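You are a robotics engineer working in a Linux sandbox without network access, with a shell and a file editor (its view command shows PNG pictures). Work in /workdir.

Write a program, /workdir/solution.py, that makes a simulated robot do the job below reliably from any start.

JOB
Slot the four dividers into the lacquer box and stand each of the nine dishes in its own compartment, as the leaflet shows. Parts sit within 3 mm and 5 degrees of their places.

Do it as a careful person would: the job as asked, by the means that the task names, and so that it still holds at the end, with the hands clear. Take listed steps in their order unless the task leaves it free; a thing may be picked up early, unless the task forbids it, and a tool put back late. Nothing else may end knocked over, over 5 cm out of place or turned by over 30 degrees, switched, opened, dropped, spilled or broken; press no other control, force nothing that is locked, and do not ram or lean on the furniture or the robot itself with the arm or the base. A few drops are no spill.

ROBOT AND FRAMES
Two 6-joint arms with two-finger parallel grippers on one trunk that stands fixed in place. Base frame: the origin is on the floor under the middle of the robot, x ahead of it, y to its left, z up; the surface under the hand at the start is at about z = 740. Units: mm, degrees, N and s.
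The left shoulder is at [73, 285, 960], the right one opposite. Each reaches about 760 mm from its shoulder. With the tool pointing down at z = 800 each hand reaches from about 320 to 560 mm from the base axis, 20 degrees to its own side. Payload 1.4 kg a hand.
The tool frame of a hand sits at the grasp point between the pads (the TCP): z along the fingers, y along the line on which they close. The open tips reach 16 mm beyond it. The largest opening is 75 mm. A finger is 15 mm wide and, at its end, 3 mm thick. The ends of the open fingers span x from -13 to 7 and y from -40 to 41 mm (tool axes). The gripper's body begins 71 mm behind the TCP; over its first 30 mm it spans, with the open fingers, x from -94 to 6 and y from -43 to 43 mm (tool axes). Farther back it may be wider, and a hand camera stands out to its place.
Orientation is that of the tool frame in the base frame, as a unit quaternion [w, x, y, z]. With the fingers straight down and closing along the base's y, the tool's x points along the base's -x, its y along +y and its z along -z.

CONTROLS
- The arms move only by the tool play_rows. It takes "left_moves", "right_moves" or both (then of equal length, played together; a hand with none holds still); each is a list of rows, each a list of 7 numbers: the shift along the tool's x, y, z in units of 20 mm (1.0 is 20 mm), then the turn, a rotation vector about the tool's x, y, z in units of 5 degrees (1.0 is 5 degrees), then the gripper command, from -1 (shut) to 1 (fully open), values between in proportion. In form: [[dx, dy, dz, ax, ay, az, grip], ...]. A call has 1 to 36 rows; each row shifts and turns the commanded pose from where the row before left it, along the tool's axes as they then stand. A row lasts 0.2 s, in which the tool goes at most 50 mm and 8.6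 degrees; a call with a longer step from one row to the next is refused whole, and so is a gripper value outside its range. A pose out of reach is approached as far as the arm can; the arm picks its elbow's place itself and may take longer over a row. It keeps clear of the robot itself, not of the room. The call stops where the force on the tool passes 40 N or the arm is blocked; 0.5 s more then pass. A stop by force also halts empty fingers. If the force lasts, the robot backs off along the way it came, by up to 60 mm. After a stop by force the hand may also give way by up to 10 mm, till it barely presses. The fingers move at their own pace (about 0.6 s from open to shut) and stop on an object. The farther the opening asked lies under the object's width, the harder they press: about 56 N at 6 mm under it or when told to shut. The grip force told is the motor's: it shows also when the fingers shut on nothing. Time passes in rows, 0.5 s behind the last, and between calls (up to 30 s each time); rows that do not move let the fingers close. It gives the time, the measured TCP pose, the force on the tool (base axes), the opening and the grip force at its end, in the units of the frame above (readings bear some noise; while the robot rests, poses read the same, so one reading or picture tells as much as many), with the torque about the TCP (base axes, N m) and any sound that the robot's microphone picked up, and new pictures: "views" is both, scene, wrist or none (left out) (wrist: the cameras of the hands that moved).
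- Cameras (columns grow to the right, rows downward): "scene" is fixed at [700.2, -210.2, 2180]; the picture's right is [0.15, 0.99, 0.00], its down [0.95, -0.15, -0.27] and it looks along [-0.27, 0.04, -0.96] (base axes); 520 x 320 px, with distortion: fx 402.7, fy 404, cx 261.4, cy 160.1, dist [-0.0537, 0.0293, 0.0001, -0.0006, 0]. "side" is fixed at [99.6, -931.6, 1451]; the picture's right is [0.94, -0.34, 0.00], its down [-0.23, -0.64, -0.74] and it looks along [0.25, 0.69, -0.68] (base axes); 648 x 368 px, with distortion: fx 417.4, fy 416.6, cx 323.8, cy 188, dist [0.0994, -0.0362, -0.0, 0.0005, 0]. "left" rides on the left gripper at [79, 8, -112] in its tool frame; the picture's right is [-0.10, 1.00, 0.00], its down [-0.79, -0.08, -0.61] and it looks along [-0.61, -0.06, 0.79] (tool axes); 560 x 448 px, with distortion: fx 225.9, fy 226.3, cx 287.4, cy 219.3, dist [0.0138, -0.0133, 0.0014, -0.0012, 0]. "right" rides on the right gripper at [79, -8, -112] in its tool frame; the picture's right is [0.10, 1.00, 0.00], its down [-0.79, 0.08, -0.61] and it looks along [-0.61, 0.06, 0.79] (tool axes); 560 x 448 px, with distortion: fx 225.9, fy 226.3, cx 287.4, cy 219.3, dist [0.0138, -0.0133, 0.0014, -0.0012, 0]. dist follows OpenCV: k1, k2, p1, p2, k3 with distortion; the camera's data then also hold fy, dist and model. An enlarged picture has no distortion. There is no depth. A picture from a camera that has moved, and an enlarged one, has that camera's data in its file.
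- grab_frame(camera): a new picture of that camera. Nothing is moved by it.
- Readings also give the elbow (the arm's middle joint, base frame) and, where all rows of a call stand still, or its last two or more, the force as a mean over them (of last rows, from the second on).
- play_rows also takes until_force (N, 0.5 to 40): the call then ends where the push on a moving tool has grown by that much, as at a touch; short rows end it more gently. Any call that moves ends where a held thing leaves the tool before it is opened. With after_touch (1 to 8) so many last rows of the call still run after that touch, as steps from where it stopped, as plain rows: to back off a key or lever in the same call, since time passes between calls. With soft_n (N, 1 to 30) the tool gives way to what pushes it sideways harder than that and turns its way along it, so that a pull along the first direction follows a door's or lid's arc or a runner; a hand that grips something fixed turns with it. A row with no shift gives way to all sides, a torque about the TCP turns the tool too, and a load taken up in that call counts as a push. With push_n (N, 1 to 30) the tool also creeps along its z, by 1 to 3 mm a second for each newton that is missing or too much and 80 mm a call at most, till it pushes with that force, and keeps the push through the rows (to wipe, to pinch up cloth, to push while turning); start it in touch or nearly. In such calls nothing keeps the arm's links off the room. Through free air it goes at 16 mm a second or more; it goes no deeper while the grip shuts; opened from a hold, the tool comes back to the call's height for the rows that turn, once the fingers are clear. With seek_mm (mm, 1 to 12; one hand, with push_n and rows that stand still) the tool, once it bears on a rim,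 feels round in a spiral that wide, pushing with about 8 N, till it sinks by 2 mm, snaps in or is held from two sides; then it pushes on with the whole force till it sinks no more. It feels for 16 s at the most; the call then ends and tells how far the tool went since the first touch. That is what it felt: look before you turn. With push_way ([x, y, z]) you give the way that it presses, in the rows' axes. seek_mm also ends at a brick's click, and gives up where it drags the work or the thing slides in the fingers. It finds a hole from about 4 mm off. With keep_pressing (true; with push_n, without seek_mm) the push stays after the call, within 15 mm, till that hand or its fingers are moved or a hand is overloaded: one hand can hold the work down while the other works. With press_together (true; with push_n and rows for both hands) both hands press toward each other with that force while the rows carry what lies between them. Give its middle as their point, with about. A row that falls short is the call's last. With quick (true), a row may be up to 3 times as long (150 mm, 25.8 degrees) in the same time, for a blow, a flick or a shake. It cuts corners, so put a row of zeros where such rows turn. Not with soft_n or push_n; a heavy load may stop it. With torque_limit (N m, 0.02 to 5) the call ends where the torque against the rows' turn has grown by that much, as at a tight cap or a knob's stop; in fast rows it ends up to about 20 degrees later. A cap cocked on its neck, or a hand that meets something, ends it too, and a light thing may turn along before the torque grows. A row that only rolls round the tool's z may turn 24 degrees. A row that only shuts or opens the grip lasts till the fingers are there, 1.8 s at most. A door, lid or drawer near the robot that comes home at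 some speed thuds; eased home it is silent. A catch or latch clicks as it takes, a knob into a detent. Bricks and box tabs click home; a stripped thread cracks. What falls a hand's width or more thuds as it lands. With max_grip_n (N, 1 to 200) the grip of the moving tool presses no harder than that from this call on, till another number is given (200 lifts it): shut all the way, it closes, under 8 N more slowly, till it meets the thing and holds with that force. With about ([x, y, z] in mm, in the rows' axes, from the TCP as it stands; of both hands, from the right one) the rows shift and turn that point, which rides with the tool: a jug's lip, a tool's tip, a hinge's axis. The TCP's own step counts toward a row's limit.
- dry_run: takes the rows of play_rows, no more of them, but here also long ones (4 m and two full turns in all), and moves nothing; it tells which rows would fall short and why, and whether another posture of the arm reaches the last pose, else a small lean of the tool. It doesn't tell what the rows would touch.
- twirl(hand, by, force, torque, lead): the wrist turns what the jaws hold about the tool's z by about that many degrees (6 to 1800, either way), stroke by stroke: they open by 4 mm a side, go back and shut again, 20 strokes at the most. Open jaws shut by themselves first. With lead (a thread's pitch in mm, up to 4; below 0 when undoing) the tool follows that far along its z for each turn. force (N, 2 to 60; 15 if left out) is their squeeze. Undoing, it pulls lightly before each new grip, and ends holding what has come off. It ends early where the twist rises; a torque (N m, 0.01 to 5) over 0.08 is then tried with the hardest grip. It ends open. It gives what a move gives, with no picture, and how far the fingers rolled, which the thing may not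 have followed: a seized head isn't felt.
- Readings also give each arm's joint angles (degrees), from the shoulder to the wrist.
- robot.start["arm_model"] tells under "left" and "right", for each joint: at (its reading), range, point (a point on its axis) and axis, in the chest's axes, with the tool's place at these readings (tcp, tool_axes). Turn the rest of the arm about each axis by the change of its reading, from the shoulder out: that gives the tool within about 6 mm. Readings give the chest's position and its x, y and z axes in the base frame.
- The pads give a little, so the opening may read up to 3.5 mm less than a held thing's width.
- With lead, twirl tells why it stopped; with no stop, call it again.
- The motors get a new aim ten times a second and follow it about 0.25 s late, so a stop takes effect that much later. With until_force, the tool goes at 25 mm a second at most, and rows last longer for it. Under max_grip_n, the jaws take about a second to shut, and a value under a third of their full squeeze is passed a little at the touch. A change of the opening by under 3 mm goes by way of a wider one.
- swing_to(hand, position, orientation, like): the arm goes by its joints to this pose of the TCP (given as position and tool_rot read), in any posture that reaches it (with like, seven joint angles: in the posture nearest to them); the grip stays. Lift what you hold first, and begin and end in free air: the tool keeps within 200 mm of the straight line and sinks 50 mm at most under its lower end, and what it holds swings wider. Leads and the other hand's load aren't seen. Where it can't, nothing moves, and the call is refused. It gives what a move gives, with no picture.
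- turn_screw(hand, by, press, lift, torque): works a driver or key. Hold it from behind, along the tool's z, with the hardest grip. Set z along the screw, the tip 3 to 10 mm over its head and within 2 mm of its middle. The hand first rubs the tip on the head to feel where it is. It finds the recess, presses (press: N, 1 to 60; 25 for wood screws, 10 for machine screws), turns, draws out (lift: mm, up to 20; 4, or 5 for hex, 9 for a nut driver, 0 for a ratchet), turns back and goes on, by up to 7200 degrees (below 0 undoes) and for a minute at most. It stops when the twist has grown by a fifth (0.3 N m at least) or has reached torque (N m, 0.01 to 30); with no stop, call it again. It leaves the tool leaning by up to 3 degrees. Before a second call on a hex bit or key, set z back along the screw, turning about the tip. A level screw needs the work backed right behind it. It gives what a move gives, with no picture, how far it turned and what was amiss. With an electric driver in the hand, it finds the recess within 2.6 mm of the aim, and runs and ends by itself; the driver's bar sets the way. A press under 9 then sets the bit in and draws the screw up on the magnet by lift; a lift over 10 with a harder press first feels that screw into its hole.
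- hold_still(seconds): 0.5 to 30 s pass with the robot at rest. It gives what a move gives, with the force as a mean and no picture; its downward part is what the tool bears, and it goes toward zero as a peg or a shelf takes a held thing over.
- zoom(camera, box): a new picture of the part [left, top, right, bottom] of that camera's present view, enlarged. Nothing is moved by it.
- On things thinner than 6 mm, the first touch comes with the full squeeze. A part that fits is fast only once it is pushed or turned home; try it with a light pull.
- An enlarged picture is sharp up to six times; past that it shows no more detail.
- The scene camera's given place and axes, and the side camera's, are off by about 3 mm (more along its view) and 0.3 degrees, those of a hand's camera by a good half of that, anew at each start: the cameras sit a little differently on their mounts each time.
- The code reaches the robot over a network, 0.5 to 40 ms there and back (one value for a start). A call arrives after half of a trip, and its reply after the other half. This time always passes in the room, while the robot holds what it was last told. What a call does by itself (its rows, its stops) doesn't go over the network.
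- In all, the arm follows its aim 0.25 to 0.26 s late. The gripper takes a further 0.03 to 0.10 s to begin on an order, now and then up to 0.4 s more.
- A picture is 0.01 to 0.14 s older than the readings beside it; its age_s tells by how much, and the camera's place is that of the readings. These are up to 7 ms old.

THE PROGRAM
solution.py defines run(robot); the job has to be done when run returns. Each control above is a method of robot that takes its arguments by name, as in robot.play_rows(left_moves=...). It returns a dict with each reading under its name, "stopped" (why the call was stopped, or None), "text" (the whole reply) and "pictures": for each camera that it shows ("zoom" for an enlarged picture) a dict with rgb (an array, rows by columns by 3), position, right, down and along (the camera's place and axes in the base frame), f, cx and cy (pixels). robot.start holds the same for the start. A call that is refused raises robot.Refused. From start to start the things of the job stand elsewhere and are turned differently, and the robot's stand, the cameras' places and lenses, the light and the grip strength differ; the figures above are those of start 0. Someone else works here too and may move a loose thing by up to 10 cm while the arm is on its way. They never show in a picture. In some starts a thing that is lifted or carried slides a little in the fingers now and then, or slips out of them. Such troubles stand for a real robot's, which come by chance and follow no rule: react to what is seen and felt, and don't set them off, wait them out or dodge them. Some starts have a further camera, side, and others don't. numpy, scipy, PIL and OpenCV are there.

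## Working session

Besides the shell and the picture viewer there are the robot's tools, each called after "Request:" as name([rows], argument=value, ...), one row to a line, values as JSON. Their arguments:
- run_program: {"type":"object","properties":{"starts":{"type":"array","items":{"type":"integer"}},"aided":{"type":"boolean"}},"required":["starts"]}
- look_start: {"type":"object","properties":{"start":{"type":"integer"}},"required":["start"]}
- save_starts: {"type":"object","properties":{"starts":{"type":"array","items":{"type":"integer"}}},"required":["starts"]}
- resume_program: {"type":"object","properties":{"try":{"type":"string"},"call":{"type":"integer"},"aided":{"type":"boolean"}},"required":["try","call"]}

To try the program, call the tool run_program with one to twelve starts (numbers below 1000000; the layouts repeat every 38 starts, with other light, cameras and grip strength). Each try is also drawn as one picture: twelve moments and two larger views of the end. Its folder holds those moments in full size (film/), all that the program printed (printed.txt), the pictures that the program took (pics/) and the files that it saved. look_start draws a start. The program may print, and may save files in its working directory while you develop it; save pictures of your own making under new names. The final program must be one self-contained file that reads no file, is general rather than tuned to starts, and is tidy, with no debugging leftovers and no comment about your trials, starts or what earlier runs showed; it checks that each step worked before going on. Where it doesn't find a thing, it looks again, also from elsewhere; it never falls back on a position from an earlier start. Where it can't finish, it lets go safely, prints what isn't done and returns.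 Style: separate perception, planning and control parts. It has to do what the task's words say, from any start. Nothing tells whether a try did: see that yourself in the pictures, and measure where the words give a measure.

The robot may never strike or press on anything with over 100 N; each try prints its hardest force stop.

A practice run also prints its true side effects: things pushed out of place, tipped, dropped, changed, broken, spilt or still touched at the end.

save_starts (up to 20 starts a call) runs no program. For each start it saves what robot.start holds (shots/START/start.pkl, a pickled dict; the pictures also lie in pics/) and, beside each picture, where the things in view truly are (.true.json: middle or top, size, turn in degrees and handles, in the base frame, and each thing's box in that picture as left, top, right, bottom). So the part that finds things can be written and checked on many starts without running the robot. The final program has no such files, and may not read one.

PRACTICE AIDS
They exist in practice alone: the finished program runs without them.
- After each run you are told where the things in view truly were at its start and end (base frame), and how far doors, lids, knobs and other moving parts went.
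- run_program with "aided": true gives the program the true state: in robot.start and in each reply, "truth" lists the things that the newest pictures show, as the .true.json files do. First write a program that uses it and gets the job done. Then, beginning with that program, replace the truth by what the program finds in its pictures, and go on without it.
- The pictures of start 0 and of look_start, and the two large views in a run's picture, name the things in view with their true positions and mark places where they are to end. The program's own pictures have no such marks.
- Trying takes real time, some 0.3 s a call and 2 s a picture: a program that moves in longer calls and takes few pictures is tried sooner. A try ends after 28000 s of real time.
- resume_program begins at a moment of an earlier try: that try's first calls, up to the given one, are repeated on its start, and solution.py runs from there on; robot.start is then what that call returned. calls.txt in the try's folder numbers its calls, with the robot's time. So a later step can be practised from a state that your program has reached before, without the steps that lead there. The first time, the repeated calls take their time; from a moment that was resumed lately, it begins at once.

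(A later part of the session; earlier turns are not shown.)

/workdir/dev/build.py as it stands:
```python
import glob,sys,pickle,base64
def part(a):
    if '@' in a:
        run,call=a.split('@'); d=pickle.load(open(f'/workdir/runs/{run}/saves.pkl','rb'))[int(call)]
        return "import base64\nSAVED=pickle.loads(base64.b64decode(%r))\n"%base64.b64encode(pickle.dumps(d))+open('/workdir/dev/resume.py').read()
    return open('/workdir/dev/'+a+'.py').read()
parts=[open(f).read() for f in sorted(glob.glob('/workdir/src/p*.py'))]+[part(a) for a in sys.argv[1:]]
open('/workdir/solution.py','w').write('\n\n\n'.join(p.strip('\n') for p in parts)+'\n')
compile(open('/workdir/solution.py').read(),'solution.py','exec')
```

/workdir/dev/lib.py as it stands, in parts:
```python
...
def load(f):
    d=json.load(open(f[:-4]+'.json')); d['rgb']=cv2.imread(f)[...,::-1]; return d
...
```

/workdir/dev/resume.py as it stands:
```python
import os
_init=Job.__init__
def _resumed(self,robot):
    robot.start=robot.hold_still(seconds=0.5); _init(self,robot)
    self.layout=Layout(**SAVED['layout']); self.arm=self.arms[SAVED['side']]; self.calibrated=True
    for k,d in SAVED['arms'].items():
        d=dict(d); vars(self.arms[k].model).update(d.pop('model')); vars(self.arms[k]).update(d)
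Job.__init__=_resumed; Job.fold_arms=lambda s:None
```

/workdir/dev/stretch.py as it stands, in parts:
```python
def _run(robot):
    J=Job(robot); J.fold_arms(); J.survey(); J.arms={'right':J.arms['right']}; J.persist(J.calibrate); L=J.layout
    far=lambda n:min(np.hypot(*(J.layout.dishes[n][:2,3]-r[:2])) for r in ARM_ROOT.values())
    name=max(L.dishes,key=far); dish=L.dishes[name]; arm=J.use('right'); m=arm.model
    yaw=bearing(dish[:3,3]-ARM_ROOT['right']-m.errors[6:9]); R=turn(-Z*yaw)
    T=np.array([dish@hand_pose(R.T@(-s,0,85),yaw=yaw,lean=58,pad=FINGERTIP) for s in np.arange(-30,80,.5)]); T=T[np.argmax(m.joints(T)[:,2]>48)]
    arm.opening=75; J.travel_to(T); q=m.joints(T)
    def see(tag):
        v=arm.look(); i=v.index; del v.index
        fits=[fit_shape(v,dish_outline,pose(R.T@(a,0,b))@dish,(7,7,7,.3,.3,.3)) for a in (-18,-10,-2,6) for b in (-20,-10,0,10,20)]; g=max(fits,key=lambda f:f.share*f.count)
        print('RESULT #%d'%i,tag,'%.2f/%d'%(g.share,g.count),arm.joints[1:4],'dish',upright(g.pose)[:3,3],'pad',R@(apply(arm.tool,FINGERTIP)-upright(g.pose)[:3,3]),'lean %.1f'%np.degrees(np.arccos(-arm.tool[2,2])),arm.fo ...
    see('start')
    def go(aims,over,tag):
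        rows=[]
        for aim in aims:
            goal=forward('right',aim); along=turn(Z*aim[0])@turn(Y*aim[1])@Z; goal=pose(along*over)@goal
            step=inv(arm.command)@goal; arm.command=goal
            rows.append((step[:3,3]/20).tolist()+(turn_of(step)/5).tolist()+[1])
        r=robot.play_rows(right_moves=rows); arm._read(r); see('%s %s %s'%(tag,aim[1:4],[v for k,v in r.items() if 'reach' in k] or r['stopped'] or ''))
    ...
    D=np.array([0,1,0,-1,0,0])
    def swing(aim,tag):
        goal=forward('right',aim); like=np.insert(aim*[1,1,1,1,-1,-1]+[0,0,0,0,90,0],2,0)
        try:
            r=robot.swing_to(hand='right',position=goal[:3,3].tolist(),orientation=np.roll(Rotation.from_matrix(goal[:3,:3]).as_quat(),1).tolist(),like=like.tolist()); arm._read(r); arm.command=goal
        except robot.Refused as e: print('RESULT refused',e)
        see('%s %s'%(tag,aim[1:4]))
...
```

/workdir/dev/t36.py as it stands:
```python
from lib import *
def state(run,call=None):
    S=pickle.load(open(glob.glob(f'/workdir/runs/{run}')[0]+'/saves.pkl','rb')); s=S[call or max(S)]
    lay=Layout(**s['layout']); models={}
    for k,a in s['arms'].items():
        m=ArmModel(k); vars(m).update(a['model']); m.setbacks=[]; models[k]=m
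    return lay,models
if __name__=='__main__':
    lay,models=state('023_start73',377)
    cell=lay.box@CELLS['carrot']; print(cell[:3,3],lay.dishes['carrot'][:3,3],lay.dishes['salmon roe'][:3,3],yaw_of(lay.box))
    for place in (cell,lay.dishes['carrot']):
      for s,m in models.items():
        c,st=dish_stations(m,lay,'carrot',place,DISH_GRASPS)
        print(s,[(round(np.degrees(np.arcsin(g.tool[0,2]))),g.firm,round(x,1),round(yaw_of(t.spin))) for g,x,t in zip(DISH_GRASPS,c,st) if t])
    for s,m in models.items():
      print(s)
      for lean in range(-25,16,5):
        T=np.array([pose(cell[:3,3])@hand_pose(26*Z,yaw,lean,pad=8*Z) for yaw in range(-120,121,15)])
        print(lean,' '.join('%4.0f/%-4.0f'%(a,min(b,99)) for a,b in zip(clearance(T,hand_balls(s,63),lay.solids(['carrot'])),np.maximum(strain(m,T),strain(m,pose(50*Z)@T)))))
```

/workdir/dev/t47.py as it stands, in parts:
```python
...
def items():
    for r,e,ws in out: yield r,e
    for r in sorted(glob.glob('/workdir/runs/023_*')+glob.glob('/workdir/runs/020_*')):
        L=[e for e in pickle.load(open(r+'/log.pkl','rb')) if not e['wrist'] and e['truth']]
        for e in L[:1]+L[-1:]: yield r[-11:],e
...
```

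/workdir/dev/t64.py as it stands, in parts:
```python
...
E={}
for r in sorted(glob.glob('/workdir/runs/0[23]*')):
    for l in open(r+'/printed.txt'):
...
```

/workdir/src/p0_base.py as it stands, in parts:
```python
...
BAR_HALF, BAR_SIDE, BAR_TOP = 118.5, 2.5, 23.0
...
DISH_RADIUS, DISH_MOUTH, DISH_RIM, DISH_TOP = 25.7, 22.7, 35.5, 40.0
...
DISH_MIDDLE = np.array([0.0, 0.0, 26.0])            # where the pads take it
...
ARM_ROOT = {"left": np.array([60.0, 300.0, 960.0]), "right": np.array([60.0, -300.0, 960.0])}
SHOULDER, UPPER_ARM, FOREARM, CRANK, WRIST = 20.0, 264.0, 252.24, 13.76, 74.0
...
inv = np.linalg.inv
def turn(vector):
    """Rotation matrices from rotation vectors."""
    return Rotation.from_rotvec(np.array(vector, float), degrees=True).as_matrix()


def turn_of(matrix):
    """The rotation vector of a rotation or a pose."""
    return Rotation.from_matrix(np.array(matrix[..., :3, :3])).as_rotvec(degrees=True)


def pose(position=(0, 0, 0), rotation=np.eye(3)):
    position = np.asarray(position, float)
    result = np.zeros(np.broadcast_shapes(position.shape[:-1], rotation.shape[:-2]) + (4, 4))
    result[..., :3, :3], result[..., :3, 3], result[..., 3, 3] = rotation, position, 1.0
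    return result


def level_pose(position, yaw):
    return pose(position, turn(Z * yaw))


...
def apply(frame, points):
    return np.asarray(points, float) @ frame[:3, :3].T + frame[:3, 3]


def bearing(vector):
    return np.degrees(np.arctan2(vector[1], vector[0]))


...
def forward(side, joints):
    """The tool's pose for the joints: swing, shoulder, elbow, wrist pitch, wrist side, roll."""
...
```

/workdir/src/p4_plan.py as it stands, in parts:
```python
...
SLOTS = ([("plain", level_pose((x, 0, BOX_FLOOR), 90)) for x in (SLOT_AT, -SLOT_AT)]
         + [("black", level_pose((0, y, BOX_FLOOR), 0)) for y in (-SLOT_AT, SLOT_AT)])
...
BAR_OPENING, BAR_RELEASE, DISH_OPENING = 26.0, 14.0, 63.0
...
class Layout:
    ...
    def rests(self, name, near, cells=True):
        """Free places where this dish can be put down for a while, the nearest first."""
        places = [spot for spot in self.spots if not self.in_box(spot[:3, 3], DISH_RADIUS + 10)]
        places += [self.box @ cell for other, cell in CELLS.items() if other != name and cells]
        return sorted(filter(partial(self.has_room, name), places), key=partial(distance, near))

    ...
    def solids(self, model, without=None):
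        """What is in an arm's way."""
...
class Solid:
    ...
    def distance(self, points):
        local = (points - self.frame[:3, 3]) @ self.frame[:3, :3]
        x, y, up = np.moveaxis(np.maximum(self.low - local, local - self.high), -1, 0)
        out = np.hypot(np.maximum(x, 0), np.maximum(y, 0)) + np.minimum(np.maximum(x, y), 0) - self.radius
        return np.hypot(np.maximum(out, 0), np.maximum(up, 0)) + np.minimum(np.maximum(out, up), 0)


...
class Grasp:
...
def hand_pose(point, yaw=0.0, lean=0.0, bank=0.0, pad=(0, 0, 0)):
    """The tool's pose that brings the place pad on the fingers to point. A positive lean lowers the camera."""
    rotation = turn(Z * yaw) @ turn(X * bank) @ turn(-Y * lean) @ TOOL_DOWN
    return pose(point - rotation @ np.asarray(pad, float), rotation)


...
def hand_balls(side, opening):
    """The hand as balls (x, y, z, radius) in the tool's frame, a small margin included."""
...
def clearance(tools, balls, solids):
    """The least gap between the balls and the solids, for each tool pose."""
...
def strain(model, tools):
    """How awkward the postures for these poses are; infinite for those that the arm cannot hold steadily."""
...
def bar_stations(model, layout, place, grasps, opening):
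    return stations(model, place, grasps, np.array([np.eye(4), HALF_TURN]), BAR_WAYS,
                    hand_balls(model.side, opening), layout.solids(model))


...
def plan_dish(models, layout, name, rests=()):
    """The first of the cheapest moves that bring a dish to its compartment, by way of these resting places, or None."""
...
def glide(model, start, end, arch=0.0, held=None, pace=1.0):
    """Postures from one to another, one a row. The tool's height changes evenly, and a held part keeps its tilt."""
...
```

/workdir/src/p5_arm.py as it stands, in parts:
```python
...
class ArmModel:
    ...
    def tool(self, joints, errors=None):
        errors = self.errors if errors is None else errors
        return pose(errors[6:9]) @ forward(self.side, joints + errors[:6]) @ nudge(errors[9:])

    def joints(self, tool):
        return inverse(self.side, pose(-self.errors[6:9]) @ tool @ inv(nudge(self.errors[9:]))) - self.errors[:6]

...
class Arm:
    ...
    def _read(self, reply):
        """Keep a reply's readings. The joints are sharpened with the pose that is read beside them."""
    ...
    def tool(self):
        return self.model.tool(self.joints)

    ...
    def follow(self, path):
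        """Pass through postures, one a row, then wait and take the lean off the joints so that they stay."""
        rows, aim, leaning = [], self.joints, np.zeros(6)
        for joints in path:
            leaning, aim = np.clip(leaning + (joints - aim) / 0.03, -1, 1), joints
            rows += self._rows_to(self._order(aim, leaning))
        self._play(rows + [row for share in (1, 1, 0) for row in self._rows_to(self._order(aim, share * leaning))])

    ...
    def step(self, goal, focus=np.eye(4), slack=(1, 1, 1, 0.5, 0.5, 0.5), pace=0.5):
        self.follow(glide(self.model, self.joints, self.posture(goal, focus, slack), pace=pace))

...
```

```bash
cd /workdir; for s in 120; do sed -n '/^RESULT/,$p' runs/040_start$s/printed.txt | sed 's/the arm is stretched; //g; s/ and 0.0 degrees//g'| cut -c1-220 | head -22; done
```

```text
RESULT #10 start 0.95/162 [68.39 48.4   8.49] dish [ 780.8  -314.73  742.64] pad [-30.77   2.19  82.32] lean 57.9 [ 2.  -0.2 -0.2]
RESULT #11 swing [84.94 14.2  26.  ] 0.82/105 [82.68 18.79 24.41] dish [ 767.9  -316.86  704.49] pad [  2.96   2.12 121.92] lean 57.3 [-4.  -0.7  0.9]
RESULT #12 stay [84.94 14.2  26.  ]  0.97/161 [84.71 16.6  25.1 ] dish [ 778.86 -315.46  729.05] pad [-8.6   1.44 86.97] lean 56.7 [ 2.2  0.4 -1.8]
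RESULT #13 down1 [85.94 14.2  25.  ]  0.97/160 [84.48 18.68 23.18] dish [ 788.44 -315.8   742.61] pad [-17.85   1.66  66.58] lean 56.8 [-2.   0.1 -0.6]
RESULT #14 down1 [86.94 14.2  24.  ]  0.93/161 [84.77 17.39 23.01] dish [ 786.28 -315.85  742.54] pad [-12.04   1.49  73.62] lean 58.0 [-0.4 -0.9  0.4]
RESULT #15 down1 [87.94 14.2  23.  ]  0.90/159 [85.68 17.69 21.3 ] dish [ 788.07 -315.42  756.69] pad [-11.87   1.47  51.61] lean 58.5 [-3.1  0.2  1.7]
RESULT #16 down1 [88.94 14.2  22.  ]  0.90/156 [89.32 16.02 22.01] dish [ 779.56 -314.64  740.48] pad [-10.88   1.58  33.57] lean 55.8 [ 2.2 -0.2 -2.2]
RESULT #17 down-2 [86.94 14.2  24.  ]  0.94/160 [85.7  17.6  21.99] dish [ 785.89 -315.03  742.41] pad [-11.54   1.5   64.04] lean 57.8 [-0.3  0.2 -0.9]
RESULT #18 down-2 [84.94 14.2  26.  ]  0.95/160 [84.36 17.97 23.69] dish [ 786.52 -315.51  742.99] pad [-15.06   1.6   71.45] lean 57.1 [ 0.1 -0.4 -0.9]
RESULT #19 swing [86.94 14.2  24.  ] 0.93/160 [84.42 16.62 21.91] dish [ 791.92 -315.09  755.85] pad [-11.43   1.43  74.48] lean 60.2 [-2.2  0.4  1.5]
RESULT #20 swing [87.94 14.2  23.  ] 0.91/160 [87.7  15.7  23.29] dish [ 772.43 -315.08  732.62] pad [-1.83  1.39 59.59] lean 56.5 [ 0.3  0.4 -0.7]
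RESULT #21 swing [84.94 14.2  26.  ] 0.95/160 [84.53 17.03 24.52] dish [ 780.14 -314.08  751.33] pad [-8.84  1.46 65.6 ] lean 57.1 [-3.2  0.  -0.5]
RESULT #22 back [68.23 48.36  8.54]  0.93/160 [66.77 49.29  7.3 ] dish [ 801.8  -316.79  770.61] pad [-48.22   2.14  71.  ] lean 59.8 [-10.2  -0.3   1. ]
RESULT #23 low [78.94 14.2  45.  ]  0.46/165 [79.29 16.7  44.61] dish [ 788.87 -321.11  729.84] pad [-73.85   6.57  93.27] lean 42.5 [ 2.4 -0.2 -1.4]
RESULT #24 lean [80.44 14.2  40.25]  0.96/160 [78.1  15.79 39.78] dish [ 780.97 -315.61  741.7 ] pad [-42.96   1.11 114.3 ] lean 49.5 [-0.2  0.2  1.9]
RESULT #25 lean [81.94 14.2  35.5 ]  0.95/162 [80.07 17.48 34.39] dish [ 782.3  -315.9   744.96] pad [-34.27   1.03  91.32] lean 51.2 [-1.6 -0.1  1.1]
RESULT #26 lean [83.44 14.2  30.75]  0.96/162 [83.29 15.39 31.  ] dish [ 777.61 -315.75  742.45] pad [-19.29   0.67  81.15] lean 53.5 [ 1.3  0.6 -0.4]
RESULT #27 lean [84.94 14.2  26.  ]  0.89/159 [84.43 17.61 24.3 ] dish [ 774.56 -314.79  718.93] pad [-4.07  0.33 95.43] lean 56.8 [ 3.2 -0.4 -0.5]
RESULT #28 lean [86.14 14.2  22.2 ]  0.93/161 [83.3  19.01 19.62] dish [ 791.18 -315.06  746.1 ] pad [-8.11  0.25 87.36] lean 61.2 [-3.6  0.1  1.8]
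                                                                                                                                                                                                                            
```

```bash
cd /workdir/dev; python3 - <<'E'
s=open('stretch.py').read(); i=s.index("    def swing(aim,tag)")
s=s[:i].replace('(-s,0,85)','(-s,0,75)')+'''    def push(delta,over=12,tag=None):
        arm.command=forward('right',arm.joints)
        aim=arm.joints+delta+np.sign(delta)*[.39,1.18,0,.44,.53,.44]
        goal=forward('right',aim); goal=pose(turn(Z*aim[0])@turn(Y*(aim[1]+(aim[2]-CRANK)*.49))@Z*over)@goal; step=inv(arm.command)@goal
        r=robot.play_rows(right_moves=[(step[:3,3]/20).tolist()+(turn_of(step)/5).tolist()+[1]]); arm._read(r)
        print('RESULT    ',r['t'],arm.joints[1:4],[v for k,v in r.items() if 'reach' in k],r['stopped']); arm.command=forward('right',arm.joints)
        if tag: see(tag)
    def series(n):
        out=[]
        for _ in range(n):
            r=robot.hold_still(seconds=.5); arm._read(r); out.append('%.1f/%.1f/%.1f'%tuple(arm.joints[1:4]))
        print('RESULT series',*out)
    arm.follow(glide(m,arm.joints,q+(22-q[2])*np.array([0,-.489,1,-.511,0,0]),pace=.5)); see('22')
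    for _ in range(8): push(np.zeros(6))
    series(6); see('locked')
    for k in (1,1,1,-1,-2): push(k*D,tag='down%d'%k); series(3)
    for k in (1,1,1,-1,-2):
        aim=arm.joints+k*D; go([aim+np.sign(k)*D*[0,1.18,0,.44,0,0]]*3+[aim],0,'plain%d'%k); series(4)
    for _ in range(4): push(np.zeros(6),25)
    series(6); see('locked25')
'''
open('stretch.py','w').write(s)
E
cd ..; python3 dev/build.py trace stretch
```

```text
(no output)
```

Request:
run_program(starts=[120], aided=true)

```text
start 120: the program ran to its end; ended at 170 s after 131 calls; force stops 0; side effects: none; picture: runs/041_start120/film.png
truly, at the start (base frame, mm): lacquer box middle [415.0, -40.0, 755.0], turned -94.0 degrees; plain divider middle [465.0, 268.0, 755.0], turned 2.0 degrees; black divider middle [463.0, 318.0, 755.0], turned 2.0 degrees; plain divider middle [469.0, 168.0, 755.0], turned 2.0 degrees; black divider middle [467.0, 218.0, 755.0], turned 2.0 degrees; black bean dish middle [370.0, -228.0, 764.0], turned -57.0 degrees; egg roll dish middle [522.0, -230.0, 764.0], turned 175.0 degrees; kelp roll dish middle [466.0, -554.0, 760.0], turned -168.0 degrees; fish cake dish middle [390.0, -520.0, 760.0], turned -80.0 degrees; prawn dish middle [562.0, -348.0, 764.0], turned 174.0 degrees; chestnut dish middle [448.0, -333.0, 764.0], turned -20.0 degrees; lotus root dish middle [661.0, -533.0, 760.0], turned 26.0 degrees; salmon roe dish middle [366.0, -332.0, 764.0], turned 49.0 degrees; carrot dish middle [779.0, -320.0, 760.0], turned -56.0 degrees; divider tray middle [466.0, 243.0, 746.0], turned -88.0 degrees; serving tray middle [465.0, -325.0, 746.0], turned -90.0 degrees
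truly, at the end (base frame, mm): lacquer box middle [415.0, -40.0, 755.0], turned -94.0 degrees; plain divider middle [465.0, 268.0, 755.0], turned 2.0 degrees; black divider middle [463.0, 318.0, 755.0], turned 2.0 degrees; plain divider middle [469.0, 168.0, 755.0], turned 2.0 degrees; black divider middle [467.0, 218.0, 755.0], turned 2.0 degrees; black bean dish middle [370.0, -228.0, 764.0], turned -57.0 degrees; egg roll dish middle [522.0, -230.0, 764.0], turned 175.0 degrees; kelp roll dish middle [466.0, -554.0, 760.0], turned -168.0 degrees; fish cake dish middle [390.0, -520.0, 760.0], turned -80.0 degrees; prawn dish middle [556.0, -351.0, 764.0], turned 177.0 degrees; chestnut dish middle [448.0, -333.0, 764.0], turned -20.0 degrees; lotus root dish middle [661.0, -533.0, 760.0], turned 26.0 degrees; salmon roe dish middle [366.0, -332.0, 764.0], turned 49.0 degrees; carrot dish middle [779.0, -320.0, 760.0], turned -56.0 degrees; serving tray middle [465.0, -325.0, 746.0], turned -90.0 degrees; lacquer box leaflet middle [746.0, -28.0, 873.0], turned -90.0 degrees
```

```bash
cd /workdir; for s in 120; do sed -n '/^RESULT/,$p' runs/041_start$s/printed.txt | sed 's/row 1 (row 1: the arm is stretched; //g; s/ and 0.0 degrees//g'| cut -c1-220 | head -48; done
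```

```text
RESULT #10 start 0.97/161 [69.38 48.51  7.02] dish [ 779.66 -315.61  742.41] pad [-29.09   1.91  74.86] lean 58.2 [ 3.4 -0.1 -0.3]
RESULT #11 22 0.94/161 [83.7  20.21 22.32] dish [ 785.4  -316.26  737.17] pad [-15.66   0.45  72.61] lean 56.9 [ 1.9 -0.8 -0.5]
RESULT     97.4 [82.67 18.28 22.2 ] ['short by 11.0 mm)'] None
RESULT     98.2 [84.71 18.21 23.01] ['short by 12.0 mm)'] None
RESULT     99.0 [84.88 18.69 23.1 ] ['short by 12.0 mm)'] None
RESULT     99.7 [84.8  18.81 23.02] ['short by 12.0 mm)'] None
RESULT     100.5 [84.8  18.8  23.01] ['short by 12.0 mm)'] None
RESULT     101.2 [84.79 18.8  23.01] ['short by 12.0 mm)'] None
RESULT     101.9 [84.79 18.8  23.  ] ['short by 12.0 mm)'] None
RESULT     102.6 [84.78 18.8  23.01] ['short by 12.0 mm)'] None
RESULT series 84.8/18.8/23.0 84.8/18.8/23.0 84.8/18.8/23.0 84.7/18.8/23.0 84.7/18.8/23.0 84.7/18.8/23.0
RESULT #12 locked 0.98/160 [84.71 18.81 23.  ] dish [ 790.14 -315.92  742.99] pad [-20.8    0.77  62.94] lean 56.6 [ 0.4  0.3 -0.6]
RESULT     110.0 [84.11 18.71 22.42] ['short by 22.0 mm and 1.0 degrees)'] None
RESULT #13 down1 0.96/160 [84.11 18.71 22.42] dish [ 788.44 -315.63  742.86] pad [-15.45   0.69  73.21] lean 57.9 [-2.9  0.   0.6]
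RESULT series 84.1/18.7/22.4 84.1/18.7/22.4 84.1/18.6/22.4
RESULT     114.4 [84.01 18.5  22.3 ] ['short by 21.0 mm and 1.0 degrees)'] None
RESULT #14 down1 0.94/161 [84.01 18.5  22.3 ] dish [ 787.9  -315.89  742.83] pad [-13.71   0.74  76.45] lean 58.3 [-1.2  0.2  0.5]
RESULT series 84.0/18.5/22.4 84.0/18.5/22.4 84.0/18.4/22.4
RESULT     119.0 [84.41 17.6  22.79] ['short by 23.0 mm and 1.0 degrees)'] None
RESULT #15 down1 0.96/161 [84.41 17.6  22.79] dish [ 787.76 -315.88  742.97] pad [-13.39   0.82  76.74] lean 58.3 [0.4 1.  0.2]
RESULT series 84.4/17.6/22.7 84.4/17.7/22.7 84.4/17.7/22.7
RESULT     123.5 [83.64 18.72 22.1 ] ['short by 24.0 mm and 1.0 degrees)'] None
RESULT #16 down-1 0.94/161 [83.64 18.72 22.1 ] dish [ 787.84 -316.02  745.89] pad [-12.81   0.88  76.9 ] lean 58.7 [-4.7  0.2  1.1]
RESULT series 83.7/18.1/22.1 83.7/18.1/22.1 83.7/18.0/22.1
RESULT     127.7 [83.19 17.8  22.71] ['short by 31.0 mm and 1.0 degrees)'] None
RESULT #17 down-2 0.91/161 [83.19 17.8  22.71] dish [ 783.14 -315.91  741.67] pad [-6.29  0.85 91.86] lean 59.4 [-2.7  0.3  1.5]
RESULT series 83.2/17.8/22.7 83.2/17.8/22.7 83.2/17.7/22.7
RESULT #18 plain1 [84.22 17.72 21.72]  0.94/160 [84.27 16.48 21.99] dish [ 791.19 -316.55  755.77] pad [-11.01   0.84  77.23] lean 60.4 [-2.7  0.1  1.3]
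RESULT series 85.0/17.1/22.3 85.0/16.4/22.3 85.0/16.4/22.3 85.0/16.4/22.3
RESULT #19 plain1 [86.02 16.41 21.31]  0.80/161 [87.91 14.61 22.1 ] dish [ 769.69 -316.21  730.22] pad [ 6.39  0.73 71.74] lean 58.5 [0.7 0.2 0.6]
RESULT series 87.6/15.5/21.7 87.5/15.5/21.7 87.5/15.5/21.7 87.5/15.5/21.7
RESULT #20 plain1 [88.54 15.51 20.69]  0.77/159 [88.79 17.01 20.32] dish [ 770.59 -314.07  719.9 ] pad [ 0.99  1.09 58.56] lean 57.0 [ 0.3 -0.7  0.5]
RESULT series 88.7/17.4/20.2 88.7/17.5/20.1 88.7/17.5/20.1 88.7/17.5/20.1
RESULT #21 plain-1 [87.71 17.51 21.12]  0.90/157 [88.67 18.18 21.09] dish [ 785.65 -314.75  734.99] pad [-20.01   1.31  33.52] lean 55.2 [ 3.  -0.3 -0.9]
RESULT series 88.7/18.3/21.0 88.7/18.3/21.0 88.7/18.3/21.0 88.7/18.3/21.0
RESULT #22 plain-2 [86.72 18.31 23.  ]  0.90/157 [86.51 21.4  21.39] dish [ 793.07 -315.39  742.26] pad [-32.65   1.81  27.13] lean 53.8 [ 2.   0.2 -1.4]
RESULT series 86.6/21.5/21.4 86.6/21.5/21.4 86.6/21.5/21.4 86.6/21.5/21.4
RESULT     162.0 [87.36 19.18 22.6 ] ['short by 25.0 mm)'] None
RESULT     162.7 [87.36 19.18 22.6 ] ['short by 25.0 mm)'] None
RESULT     163.4 [87.36 19.17 22.59] ['short by 25.0 mm)'] None
RESULT     164.1 [87.36 19.17 22.59] ['short by 25.0 mm)'] None
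RESULT series 87.4/19.2/22.6 87.4/19.2/22.6 87.4/19.2/22.6 87.4/19.2/22.6 87.4/19.2/22.6 87.4/19.2/22.6
RESULT #23 locked25 0.89/157 [87.35 19.17 22.58] dish [ 792.11 -315.81  740.97] pad [-30.45   2.06  31.27] lean 54.0 [ 0.3 -0.5  0.1]
                                                                                                                                                                                                                            
```

```bash
cd /workdir; cp dev/src_bak_2200/*.py src/; sed -n '/^def find_free_spots/,/^def find_table/p' src/p3_survey.py; sed -n '/^def bar_outline/,/^def dish/p' src/p2_shapes.py | head -70; cat dev/resume.py; grep -hE "PLAN.*firm 1" runs/03[45]*/printed.txt | head -0; grep -h -B1 "^FETCH_BAR" runs/0[23]*/printed.txt | grep PLAN | awk '{print $4,$6}' | sort | uniq -c | tr '\n' ';'
```

```text
def find_free_spots(view, things):
    """Places among the things where a dish can stand: the wood of the table or of a tray runs on all round them."""
    chart = Chart(view, TRAY_Z - 2, 4.0)
    red, green, blue = np.moveaxis(np.log(cv2.GaussianBlur(chart.rgb, (0, 0), 1) + 10), -1, 0)
    disc = (np.hypot(*chart.offsets(DISH_RADIUS + 22)) < DISH_RADIUS + 20).astype(np.uint8)
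    change = sum(cv2.morphologyEx(layer, cv2.MORPH_GRADIENT, disc) for layer in (green / 3, red - green, green - blue))
    among = cv2.convexHull(np.float32([frame[:2, 3] for frame in things]))
    spots = []
    for place in chart.places[(change < 0.42) & (red > blue + 0.2)]:
        if (cv2.pointPolygonTest(among, tuple(place[:2]), False) > 0
                and all(np.linalg.norm(place - other) > 26 for other in spots)):
            spots.append(place)
    return [pose(place) for place in spots]
def bar_outline(eye, kind, ground):
    """A divider's silhouette against the tray or the box, and the edges of its top face.

    Black lacquer mirrors the ground where it is seen at a grazing angle, and is as dark as its top where it is not.
    """
    contrast = BAR_CONTRAST[kind, ground]
    half, middle = np.array([BAR_HALF, BAR_SIDE + BAR_BLOOM[kind], BAR_TOP / 2]), Z * BAR_TOP / 2
    edges = []
    for first, second in itertools.combinations((X, -X, Y, -Y, -Z, Z), 2):
        along = np.cross(first, second)
        seen = [(eye - middle) @ face > half @ np.abs(face) for face in (first, second)]
        crease = all(seen) and second[2] > 0
        if along.any() and (seen[0] != seen[1] or crease):
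            centre, reach = middle + half * (first + second), (half - 0.8) * along
            line = edge_line(centre - reach, centre + reach, -first if seen[1] else -second,
                             ANY_CHANGE if crease else contrast, np.abs(along) @ (2.5, 0.4, 1.5))
            facing = unit(eye - line[:, 0]) @ (first if seen[0] else second)
            edges.append(line if kind == "plain" else line[facing < 0.35 if crease else facing > 0.15])
    edges = np.concatenate(edges)
    in_notch = (np.abs(np.abs(edges[:, 0, 0]) - SLOT_AT) < NOTCH_MOUTH) & ((edges[:, 0, 2] > 1) == (kind == "plain"))
    return edges[~in_notch]


def bar_ends_there(view, bar, kind, ground):
    """Whether the divider's colour stops at its near end. Its long edges fit as well when it lies farther along."""
    inside = np.linspace((3 - BAR_HALF, 0, BAR_TOP), (8 - BAR_HALF, 0, BAR_TOP), 5)
    end_face_shows = apply(inv(bar), view.pose[:3, 3])[0] < -BAR_HALF
    beyond = inside - 11 * X - Z * BAR_TOP * end_face_shows
    on, off = np.median(view.colours(view.project(apply(bar, np.stack([inside, beyond])))), 1)
    return (on - off) @ BAR_CONTRAST[kind, ground] > 12


def dish_outline(eye, sunk=False):
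import os
_init=Job.__init__
def _resumed(self,robot):
    robot.start=robot.hold_still(seconds=0.5); _init(self,robot)
    self.layout=Layout(**SAVED['layout']); self.arm=self.arms[SAVED['side']]; self.calibrated=True
    for k,d in SAVED['arms'].items():
        d=dict(d); vars(self.arms[k].model).update(d.pop('model')); vars(self.arms[k]).update(d)
Job.__init__=_resumed; Job.fold_arms=lambda s:None
```

```bash
cd /workdir/dev; grep -h -A3 "^DELIVER_BAR" ../runs/03[45]*/printed.txt | head -0; cat > t71.py <<'E'
from t36 import *
import os
def first_states():
    seen={}
    for r in sorted(glob.glob('/workdir/runs/0[23]*'),reverse=True):
        s=int(r.split('start')[1])
        if s%38 in seen or not os.path.exists(r+'/saves.pkl'): continue
        try: S=pickle.load(open(r+'/saves.pkl','rb'))
        except Exception: continue
        if not S: continue
        c=[k for k in sorted(S) if len(S[k]['layout']['filled'])==4 and not S[k]['layout']['placed'] and len(S[k]['layout']['dishes'])==9]
        if c: seen[s%38]=(os.path.basename(r),c[0])
    return dict(sorted(seen.items()))
RG=[Grasp(hand_pose((-offset, 0, height), lean=lean, pad=8 * Z),0) for lean in (35,40,45,50,55) for offset in (62,78,90,100) for height in (17,)]
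def gname(g): return '%d/%d'%(round(np.degrees(np.arcsin(g.tool[0,2]))),-round(apply(g.tool,8*Z)[0]))
if __name__=='__main__':
  for k,(run,c) in first_states().items():
    lay,models=state(run,c); m=models['right']
    far=lambda n:min(np.hypot(*(lay.dishes[n][:2,3]-r[:2])) for r in ARM_ROOT.values())
    name=max(lay.dishes,key=far)
    if far(name)<680: continue
    dish=lay.dishes[name]
    ok={}
    for idx in (2,3):
        after=replace(lay,filled=lay.filled[:idx]+lay.filled[idx+1:])
        cs,st=bar_stations(m,after,lay.box@SLOTS[idx][1],RG,BAR_OPENING); ok[idx]=cs
    print(k,run,name,dish[:2,3].round(),round(far(name)),'e %.1f'%m.errors[1:4].sum(),'box',lay.box[:2,3].round())
    print('   pick',' '.join('%s:%.0f,%.0f'%(gname(g),a,b) for g,a,b in zip(RG,ok[2],ok[3]) if np.isfinite(min(a,b)) and gname(g)[3:]!='62'))
    sol=lay.solids(m,name); out=[]
    for side in (-1,1):
      for slant in (15,20,25,30,35,40,45):
        best=None; why=set()
        fr=level_pose(dish[:3,3],bearing(dish[:3,3]-ARM_ROOT['right'])+side*slant); length=28/np.sin(np.radians(slant))
        end=pose(fr[:3,1]*side*length)@dish
        if min(s.distance(apply(end,DISH_MIDDLE)[None])[0] for s in sol[1:])<DISH_RADIUS+5: out.append('%+d:D'%(side*slant)); continue
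        for g,pc in zip(RG,ok[3]):
          if np.isinf(pc): continue
          balls=np.concatenate([hand_balls('right',5),np.column_stack([apply(inv(g.tool),np.linspace((-BAR_HALF,0,3),(BAR_HALF,0,3),25)),np.full(25,8)])])
          for slope in (3,8,13,18):
            st=fr@pose((20,-side*42,12),turn(Y*slope))@pose(-X*BAR_HALF)@g.tool
            T=pose(np.outer(np.linspace(0,14+length,5),fr[:3,1]*side))@st
            s=strain(m,T).max()
            if np.isinf(s): why.add('r'); continue
            if clearance(T,balls,sol).min()<0: why.add('c'); continue
            if best is None or s+pc<best[0]: best=(s+pc,gname(g),slope)
        out.append('%+d:%s'%(side*slant,'%.0f[%s,%d]'%best if best else 'c' if 'c' in why else 'r'))
    print('   ',*out)
E
time python3 t71.py
```

```text
6 035_start120 carrot [ 779. -315.] 719 e -3.4 box [416. -35.]
   pick 35/78:1,1 35/90:inf,1 40/78:1,1 45/78:2,2 50/78:inf,2 55/78:3,3
    -15:c -20:c -25:c -30:c -35:c -40:r -45:r +15:2[45/78,13] +20:3[50/78,13] +25:3[55/78,13] +30:3[50/78,3] +35:5[55/78,3] +40:r +45:r
7 035_start121 egg roll [ 799. -358.] 741 e 4.4 box [425.   8.]
   pick 35/78:1,1 40/78:1,2 45/78:2,inf 50/78:2,inf 55/78:3,inf
    -15:2[50/62,13] -20:3[55/62,13] -25:4[55/62,13] -30:4[55/62,8] -35:c -40:r -45:r +15:3[50/62,13] +20:3[55/62,13] +25:3[45/62,3] +30:4[55/62,3] +35:6[55/62,3] +40:r +45:r
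9 035_start123 kelp roll [ 749. -359.] 692 e 1.6 box [417. -91.]
   pick 35/78:1,1 40/78:2,1 45/78:3,1 50/78:4,2 55/78:5,3
    -15:c -20:c -25:c -30:c -35:c -40:c -45:r +15:c +20:2[40/78,13] +25:2[45/78,13] +30:3[55/62,13] +35:5[55/78,13] +40:5[55/62,3] +45:r
10 035_start124 kelp roll [ 753. -328.] 694 e 1.7 box [455. -36.]
   pick 35/78:1,1 35/90:1,1 35/100:2,2 40/78:1,1 40/90:1,1 40/100:2,2 45/78:1,1 45/90:1,2 45/100:3,3 50/78:1,2 50/90:2,2 55/78:2,2 55/90:3,3
    -15:D -20:2[50/78,18] -25:3[50/78,18] -30:1[35/90,3] -35:2[45/78,3] -40:9[55/90,13] -45:r +15:D +20:D +25:2[45/78,13] +30:2[35/90,3] +35:4[55/78,13] +40:c +45:r
12 034_start88 fish cake [ 795. -268.] 735 e 2.4 box [441.  -3.]
   pick 35/78:1,1 35/90:1,1 35/100:2,2 40/78:1,1 40/90:1,1 40/100:2,3 45/78:1,1 45/90:2,2 45/100:3,3 50/78:2,2 50/90:2,2 55/78:2,2 55/90:3,3
    -15:2[40/90,8] -20:1[40/78,3] -25:3[55/78,13] -30:c -35:c -40:r -45:r +15:D +20:2[40/78,3] +25:2[45/78,3] +30:3[50/78,3] +35:7[50/90,3] +40:r +45:r
24 020_start100 lotus root [ 723. -544.] 706 e 4.3 box [465. -96.]
   pick 35/78:0,1 35/90:1,1 35/100:2,2 40/78:1,1 40/90:1,1 40/100:2,2 45/78:1,1 45/90:2,2 45/100:4,3 50/78:2,2 50/90:3,2 55/78:3,2 55/90:4,3
    -15:1[40/78,13] -20:1[45/78,13] -25:2[50/78,13] -30:3[55/78,13] -35:5[55/78,13] -40:c -45:r +15:1[45/78,13] +20:2[45/78,13] +25:2[50/78,13] +30:3[55/78,13] +35:6[55/78,13] +40:6[55/78,3] +45:r
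28 034_start104 black bean [ 800. -362.] 743 e -0.9 box [413. -50.]
   pick 35/78:inf,2
    -15:3[50/62,13] -20:c -25:c -30:c -35:c -40:r -45:r +15:3[50/62,13] +20:3[55/62,13] +25:5[55/62,13] +30:c +35:c +40:r +45:r
34 034_start72 fish cake [ 749. -513.] 721 e -4.2 box [501. -40.]
   pick 35/78:0,0 35/90:0,1 35/100:1,1 40/78:0,1 40/90:1,1 40/100:2,2 45/78:0,1 45/90:1,1 45/100:2,3 50/78:1,1 50/90:1,1 55/78:1,1 55/90:2,2
    -15:2[55/78,18] -20:3[55/90,18] -25:c -30:c -35:c -40:r -45:r +15:D +20:D +25:D +30:2[50/78,3] +35:4[55/78,3] +40:r +45:r
36 034_start74 fish cake [ 760. -323.] 701 e 2.1 box [412. -31.]
   pick 
    -15:D -20:c -25:c -30:c -35:c -40:c -45:r +15:c +20:2[45/62,13] +25:3[45/62,13] +30:5[55/62,18] +35:c +40:c +45:r
real	0m8.097s
user	0m7.917s
sys	0m0.112s
```

```bash
cd /workdir/dev; python3 - <<'E'
import glob,re,collections
C=collections.Counter()
for f in glob.glob('../runs/0[23]*/printed.txt'):
    L=open(f).read().split('\n')
    for i,l in enumerate(L):
        if l.startswith('FETCH_BAR'):
            P=[re.search(r'(\w+) lean (-?\d+) cost ([\d.]+)',x) for x in L[i-2:i] if 'PLAN' in x]; P=[p for p in P if p]
            if P: p=min(P,key=lambda p:float(p[3])); C[p[1],int(p[2])]+=1
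print(sorted(C.items()))
E
cat > t72.py <<'E'
from t71 import *
for k,(run,c) in first_states().items():
    lay,models=state(run,c); m=models['right']
    far=lambda n:min(np.hypot(*(lay.dishes[n][:2,3]-r[:2])) for r in ARM_ROOT.values())
    for name in lay.dishes:
        if far(name)<670: continue
        out=[]
        for l in (lay,replace(lay,dishes={name:lay.dishes[name]})):
            t=time.time(); mv=plan_dish(models,l,name,l.rests(name,l.dishes[name])[:45])
            out.append(mv and '%s short %d cost %.0f via %s %.1fs'%(gname(mv.grasp),mv.grasp.short,mv.cost,mv.stopover[:2,3],time.time()-t))
        print(k,name,round(far(name)),'e %.1f'%m.errors[1:4].sum(),*out,sep=' | ')
E
python3 t72.py
```

```text
[]
1 | salmon roe | 679 | e 0.0 | 50/0 short 0 cost 16 via [ 532. -364.] 16.5s | 50/0 short 0 cost 15 via [ 558.49 -289.23] 13.8s
2 | chestnut | 670 | e 4.4 | 56/0 short 0 cost 31 via [ 492. -256.] 11.1s | 56/0 short 0 cost 27 via [ 564.45 -287.69] 9.8s
6 | carrot | 719 | e -3.4 | 62/4 short 3 cost 34 via [ 676. -316.] 8.9s | 62/4 short 3 cost 34 via [ 676. -316.] 10.1s
7 | egg roll | 741 | e 4.4 | 62/4 short 3 cost 33 via [ 688. -368.] 13.0s | 62/4 short 3 cost 33 via [ 688. -340.] 13.2sTraceback (most recent call last):
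  File "/workdir/dev/t72.py", line 10, in <module>
    out.append(mv and '%s short %d cost %.0f via %s %.1fs'%(gname(mv.grasp),mv.grasp.short,mv.cost,mv.stopover[:2,3],time.time()-t))
                                                                                                   ~~~~~~~~~~~^^^^^^
TypeError: 'NoneType' object is not subscriptable
```

```bash
cd /workdir/dev; grep -B3 "FETCH_BAR" ../runs/035_start120/printed.txt | cut -c1-120 | head -8; grep -h -B3 "^FETCH_BAR" ../runs/03[45]*/printed.txt | head -0; for f in ../runs/0[23]*/printed.txt; do grep -A2 "^FETCH_BAR" $f | grep PLAN | awk '{print $4,$6}'; done | sort | uniq -c | tr '\n' ';'; echo; sed -i 's/mv.stopover\[:2,3\]/mv.stopover is not None and mv.stopover[:2,3]/' t72.py; OMP_NUM_THREADS=1 python3 t72.py
```

```text
SURVEY #17 c63 box [416.29 -34.89] -4.5 bars 4 + 0 dishes 9 placed 0 leaflet True
CAL right 8 [ -0.01  -0.24   0.21  -3.42  -0.17  -1.8  -14.19   2.98  -2.11  -1.04   0.27  -0.51  -0.08   0.28   0.03]
CAL left 8 [ 0.51  0.02  0.86  2.76 -0.55  1.66 13.21  7.44 -3.36  0.05 -0.35  0.48  0.14  0.11 -0.02]
FETCH_BAR plain c63
--
   #28 c94 bar 0.96/241 [ 1.01 -1.59 -8.32  0.85 -3.19  1.25]
   #28 c94 bar 0.94/228 [ 0.35 -3.44 -5.01  0.98  4.02 -1.  ]
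   #28 c94 bar 0.94/223 [  1.67  -5.51 -11.66   2.19   0.55   0.19]
      3  ;      1 -10 1.8;      1 -10 2.0;     12 -15 2.1;      3 -5 0.1;      8 -5 0.2;     43 -5 0.3;     17 0 0.3;      7 0 0.4;      3 0 1.4;      1 0 1.5;      2 0 2.1;      1 0 2.7;      2 10 0.8;      2 10 0.9;      8 10 1.0;      8 10 1.1;      4 10 1.3;      9 10 1.4;      1 10 2.0;      1 10 4.4;      7 15 1.7;      1 15 2.3;      1 15 3.8;      1 15 4.1;      1 15 4.2;      1 20 2.0;      1 20 2.1;      6 20 2.2;      2 20 2.3;      1 20 2.4;      2 20 2.8;      2 20 3.1;      1 20 3.2;      1 20 3.3;      4 25 3.7;      2 25 3.8;      4 25 4.0;      4 30 3.9;      1 30 4.0;      2 30 4.9;      3 40 8.4;      3 40 8.5;      1 40 8.6;      1 40 8.7;      5 5 0.4;      3 5 0.5;      3 5 0.6;      5 5 0.8;     52 5 1.3;      3 5 1.4;      1 5 1.8;      1 5 2.0;      5 left -10;     16 left -15;     86 left -5;     39 left 0;     22 left 10;      5 left 15;      8 left 20;     13 left 25;      7 left 30;    106 left 5;      1 right 10;      1 right 5;
1 | salmon roe | 679 | e 0.0 | 50/0 short 0 cost 16 via [ 532. -364.] 12.9s | 50/0 short 0 cost 15 via [ 558.49 -289.23] 14.1s
2 | chestnut | 670 | e 4.4 | 56/0 short 0 cost 31 via [ 492. -256.] 15.3s | 56/0 short 0 cost 27 via [ 564.45 -287.69] 14.0s
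6 | carrot | 719 | e -3.4 | 62/4 short 3 cost 34 via [ 676. -316.] 12.2s | 62/4 short 3 cost 34 via [ 676. -316.] 12.9s
7 | egg roll | 741 | e 4.4 | 62/4 short 3 cost 33 via [ 688. -368.] 17.0s | 62/4 short 3 cost 33 via [ 688. -340.] 16.7s
9 | kelp roll | 692 | e 1.6 | 50/0 short 0 cost 20 via False 12.0s | 50/0 short 0 cost 20 via False 14.6s
10 | kelp roll | 694 | e 1.7 | 56/3 short 3 cost 29 via [ 580. -244.] 12.3s | 50/0 short 0 cost 17 via False 11.9s
12 | fish cake | 735 | e 2.4 | 64/4 short 3 cost 36 via [ 608. -228.] 9.2s | 64/4 short 3 cost 36 via [ 608. -228.] 11.7s
24 | egg roll | 705 | e 4.3 | 59/3 short 3 cost 32 via [ 608. -304.] 13.8s | 56/3 short 3 cost 29 via [ 612.1  -375.97] 10.4s
24 | lotus root | 706 | e 4.3 | 56/3 short 3 cost 30 via [ 580. -448.] 14.6s | 56/3 short 3 cost 29 via [ 580. -448.] 14.9s
28 | black bean | 743 | e -0.9 | 64/7 short 6 cost 38 via [ 680. -368.] 15.1s | 64/7 short 6 cost 38 via [ 680. -340.] 10.2s
34 | fish cake | 721 | e -4.2 | 64/10 short 9 cost 44 via [ 620. -500.] 10.8s | 64/10 short 9 cost 44 via [ 620. -500.] 8.6s
36 | fish cake | 701 | e 2.1 | 50/0 short 0 cost 17 via False 9.8s | 50/0 short 0 cost 17 via False 9.8s
```

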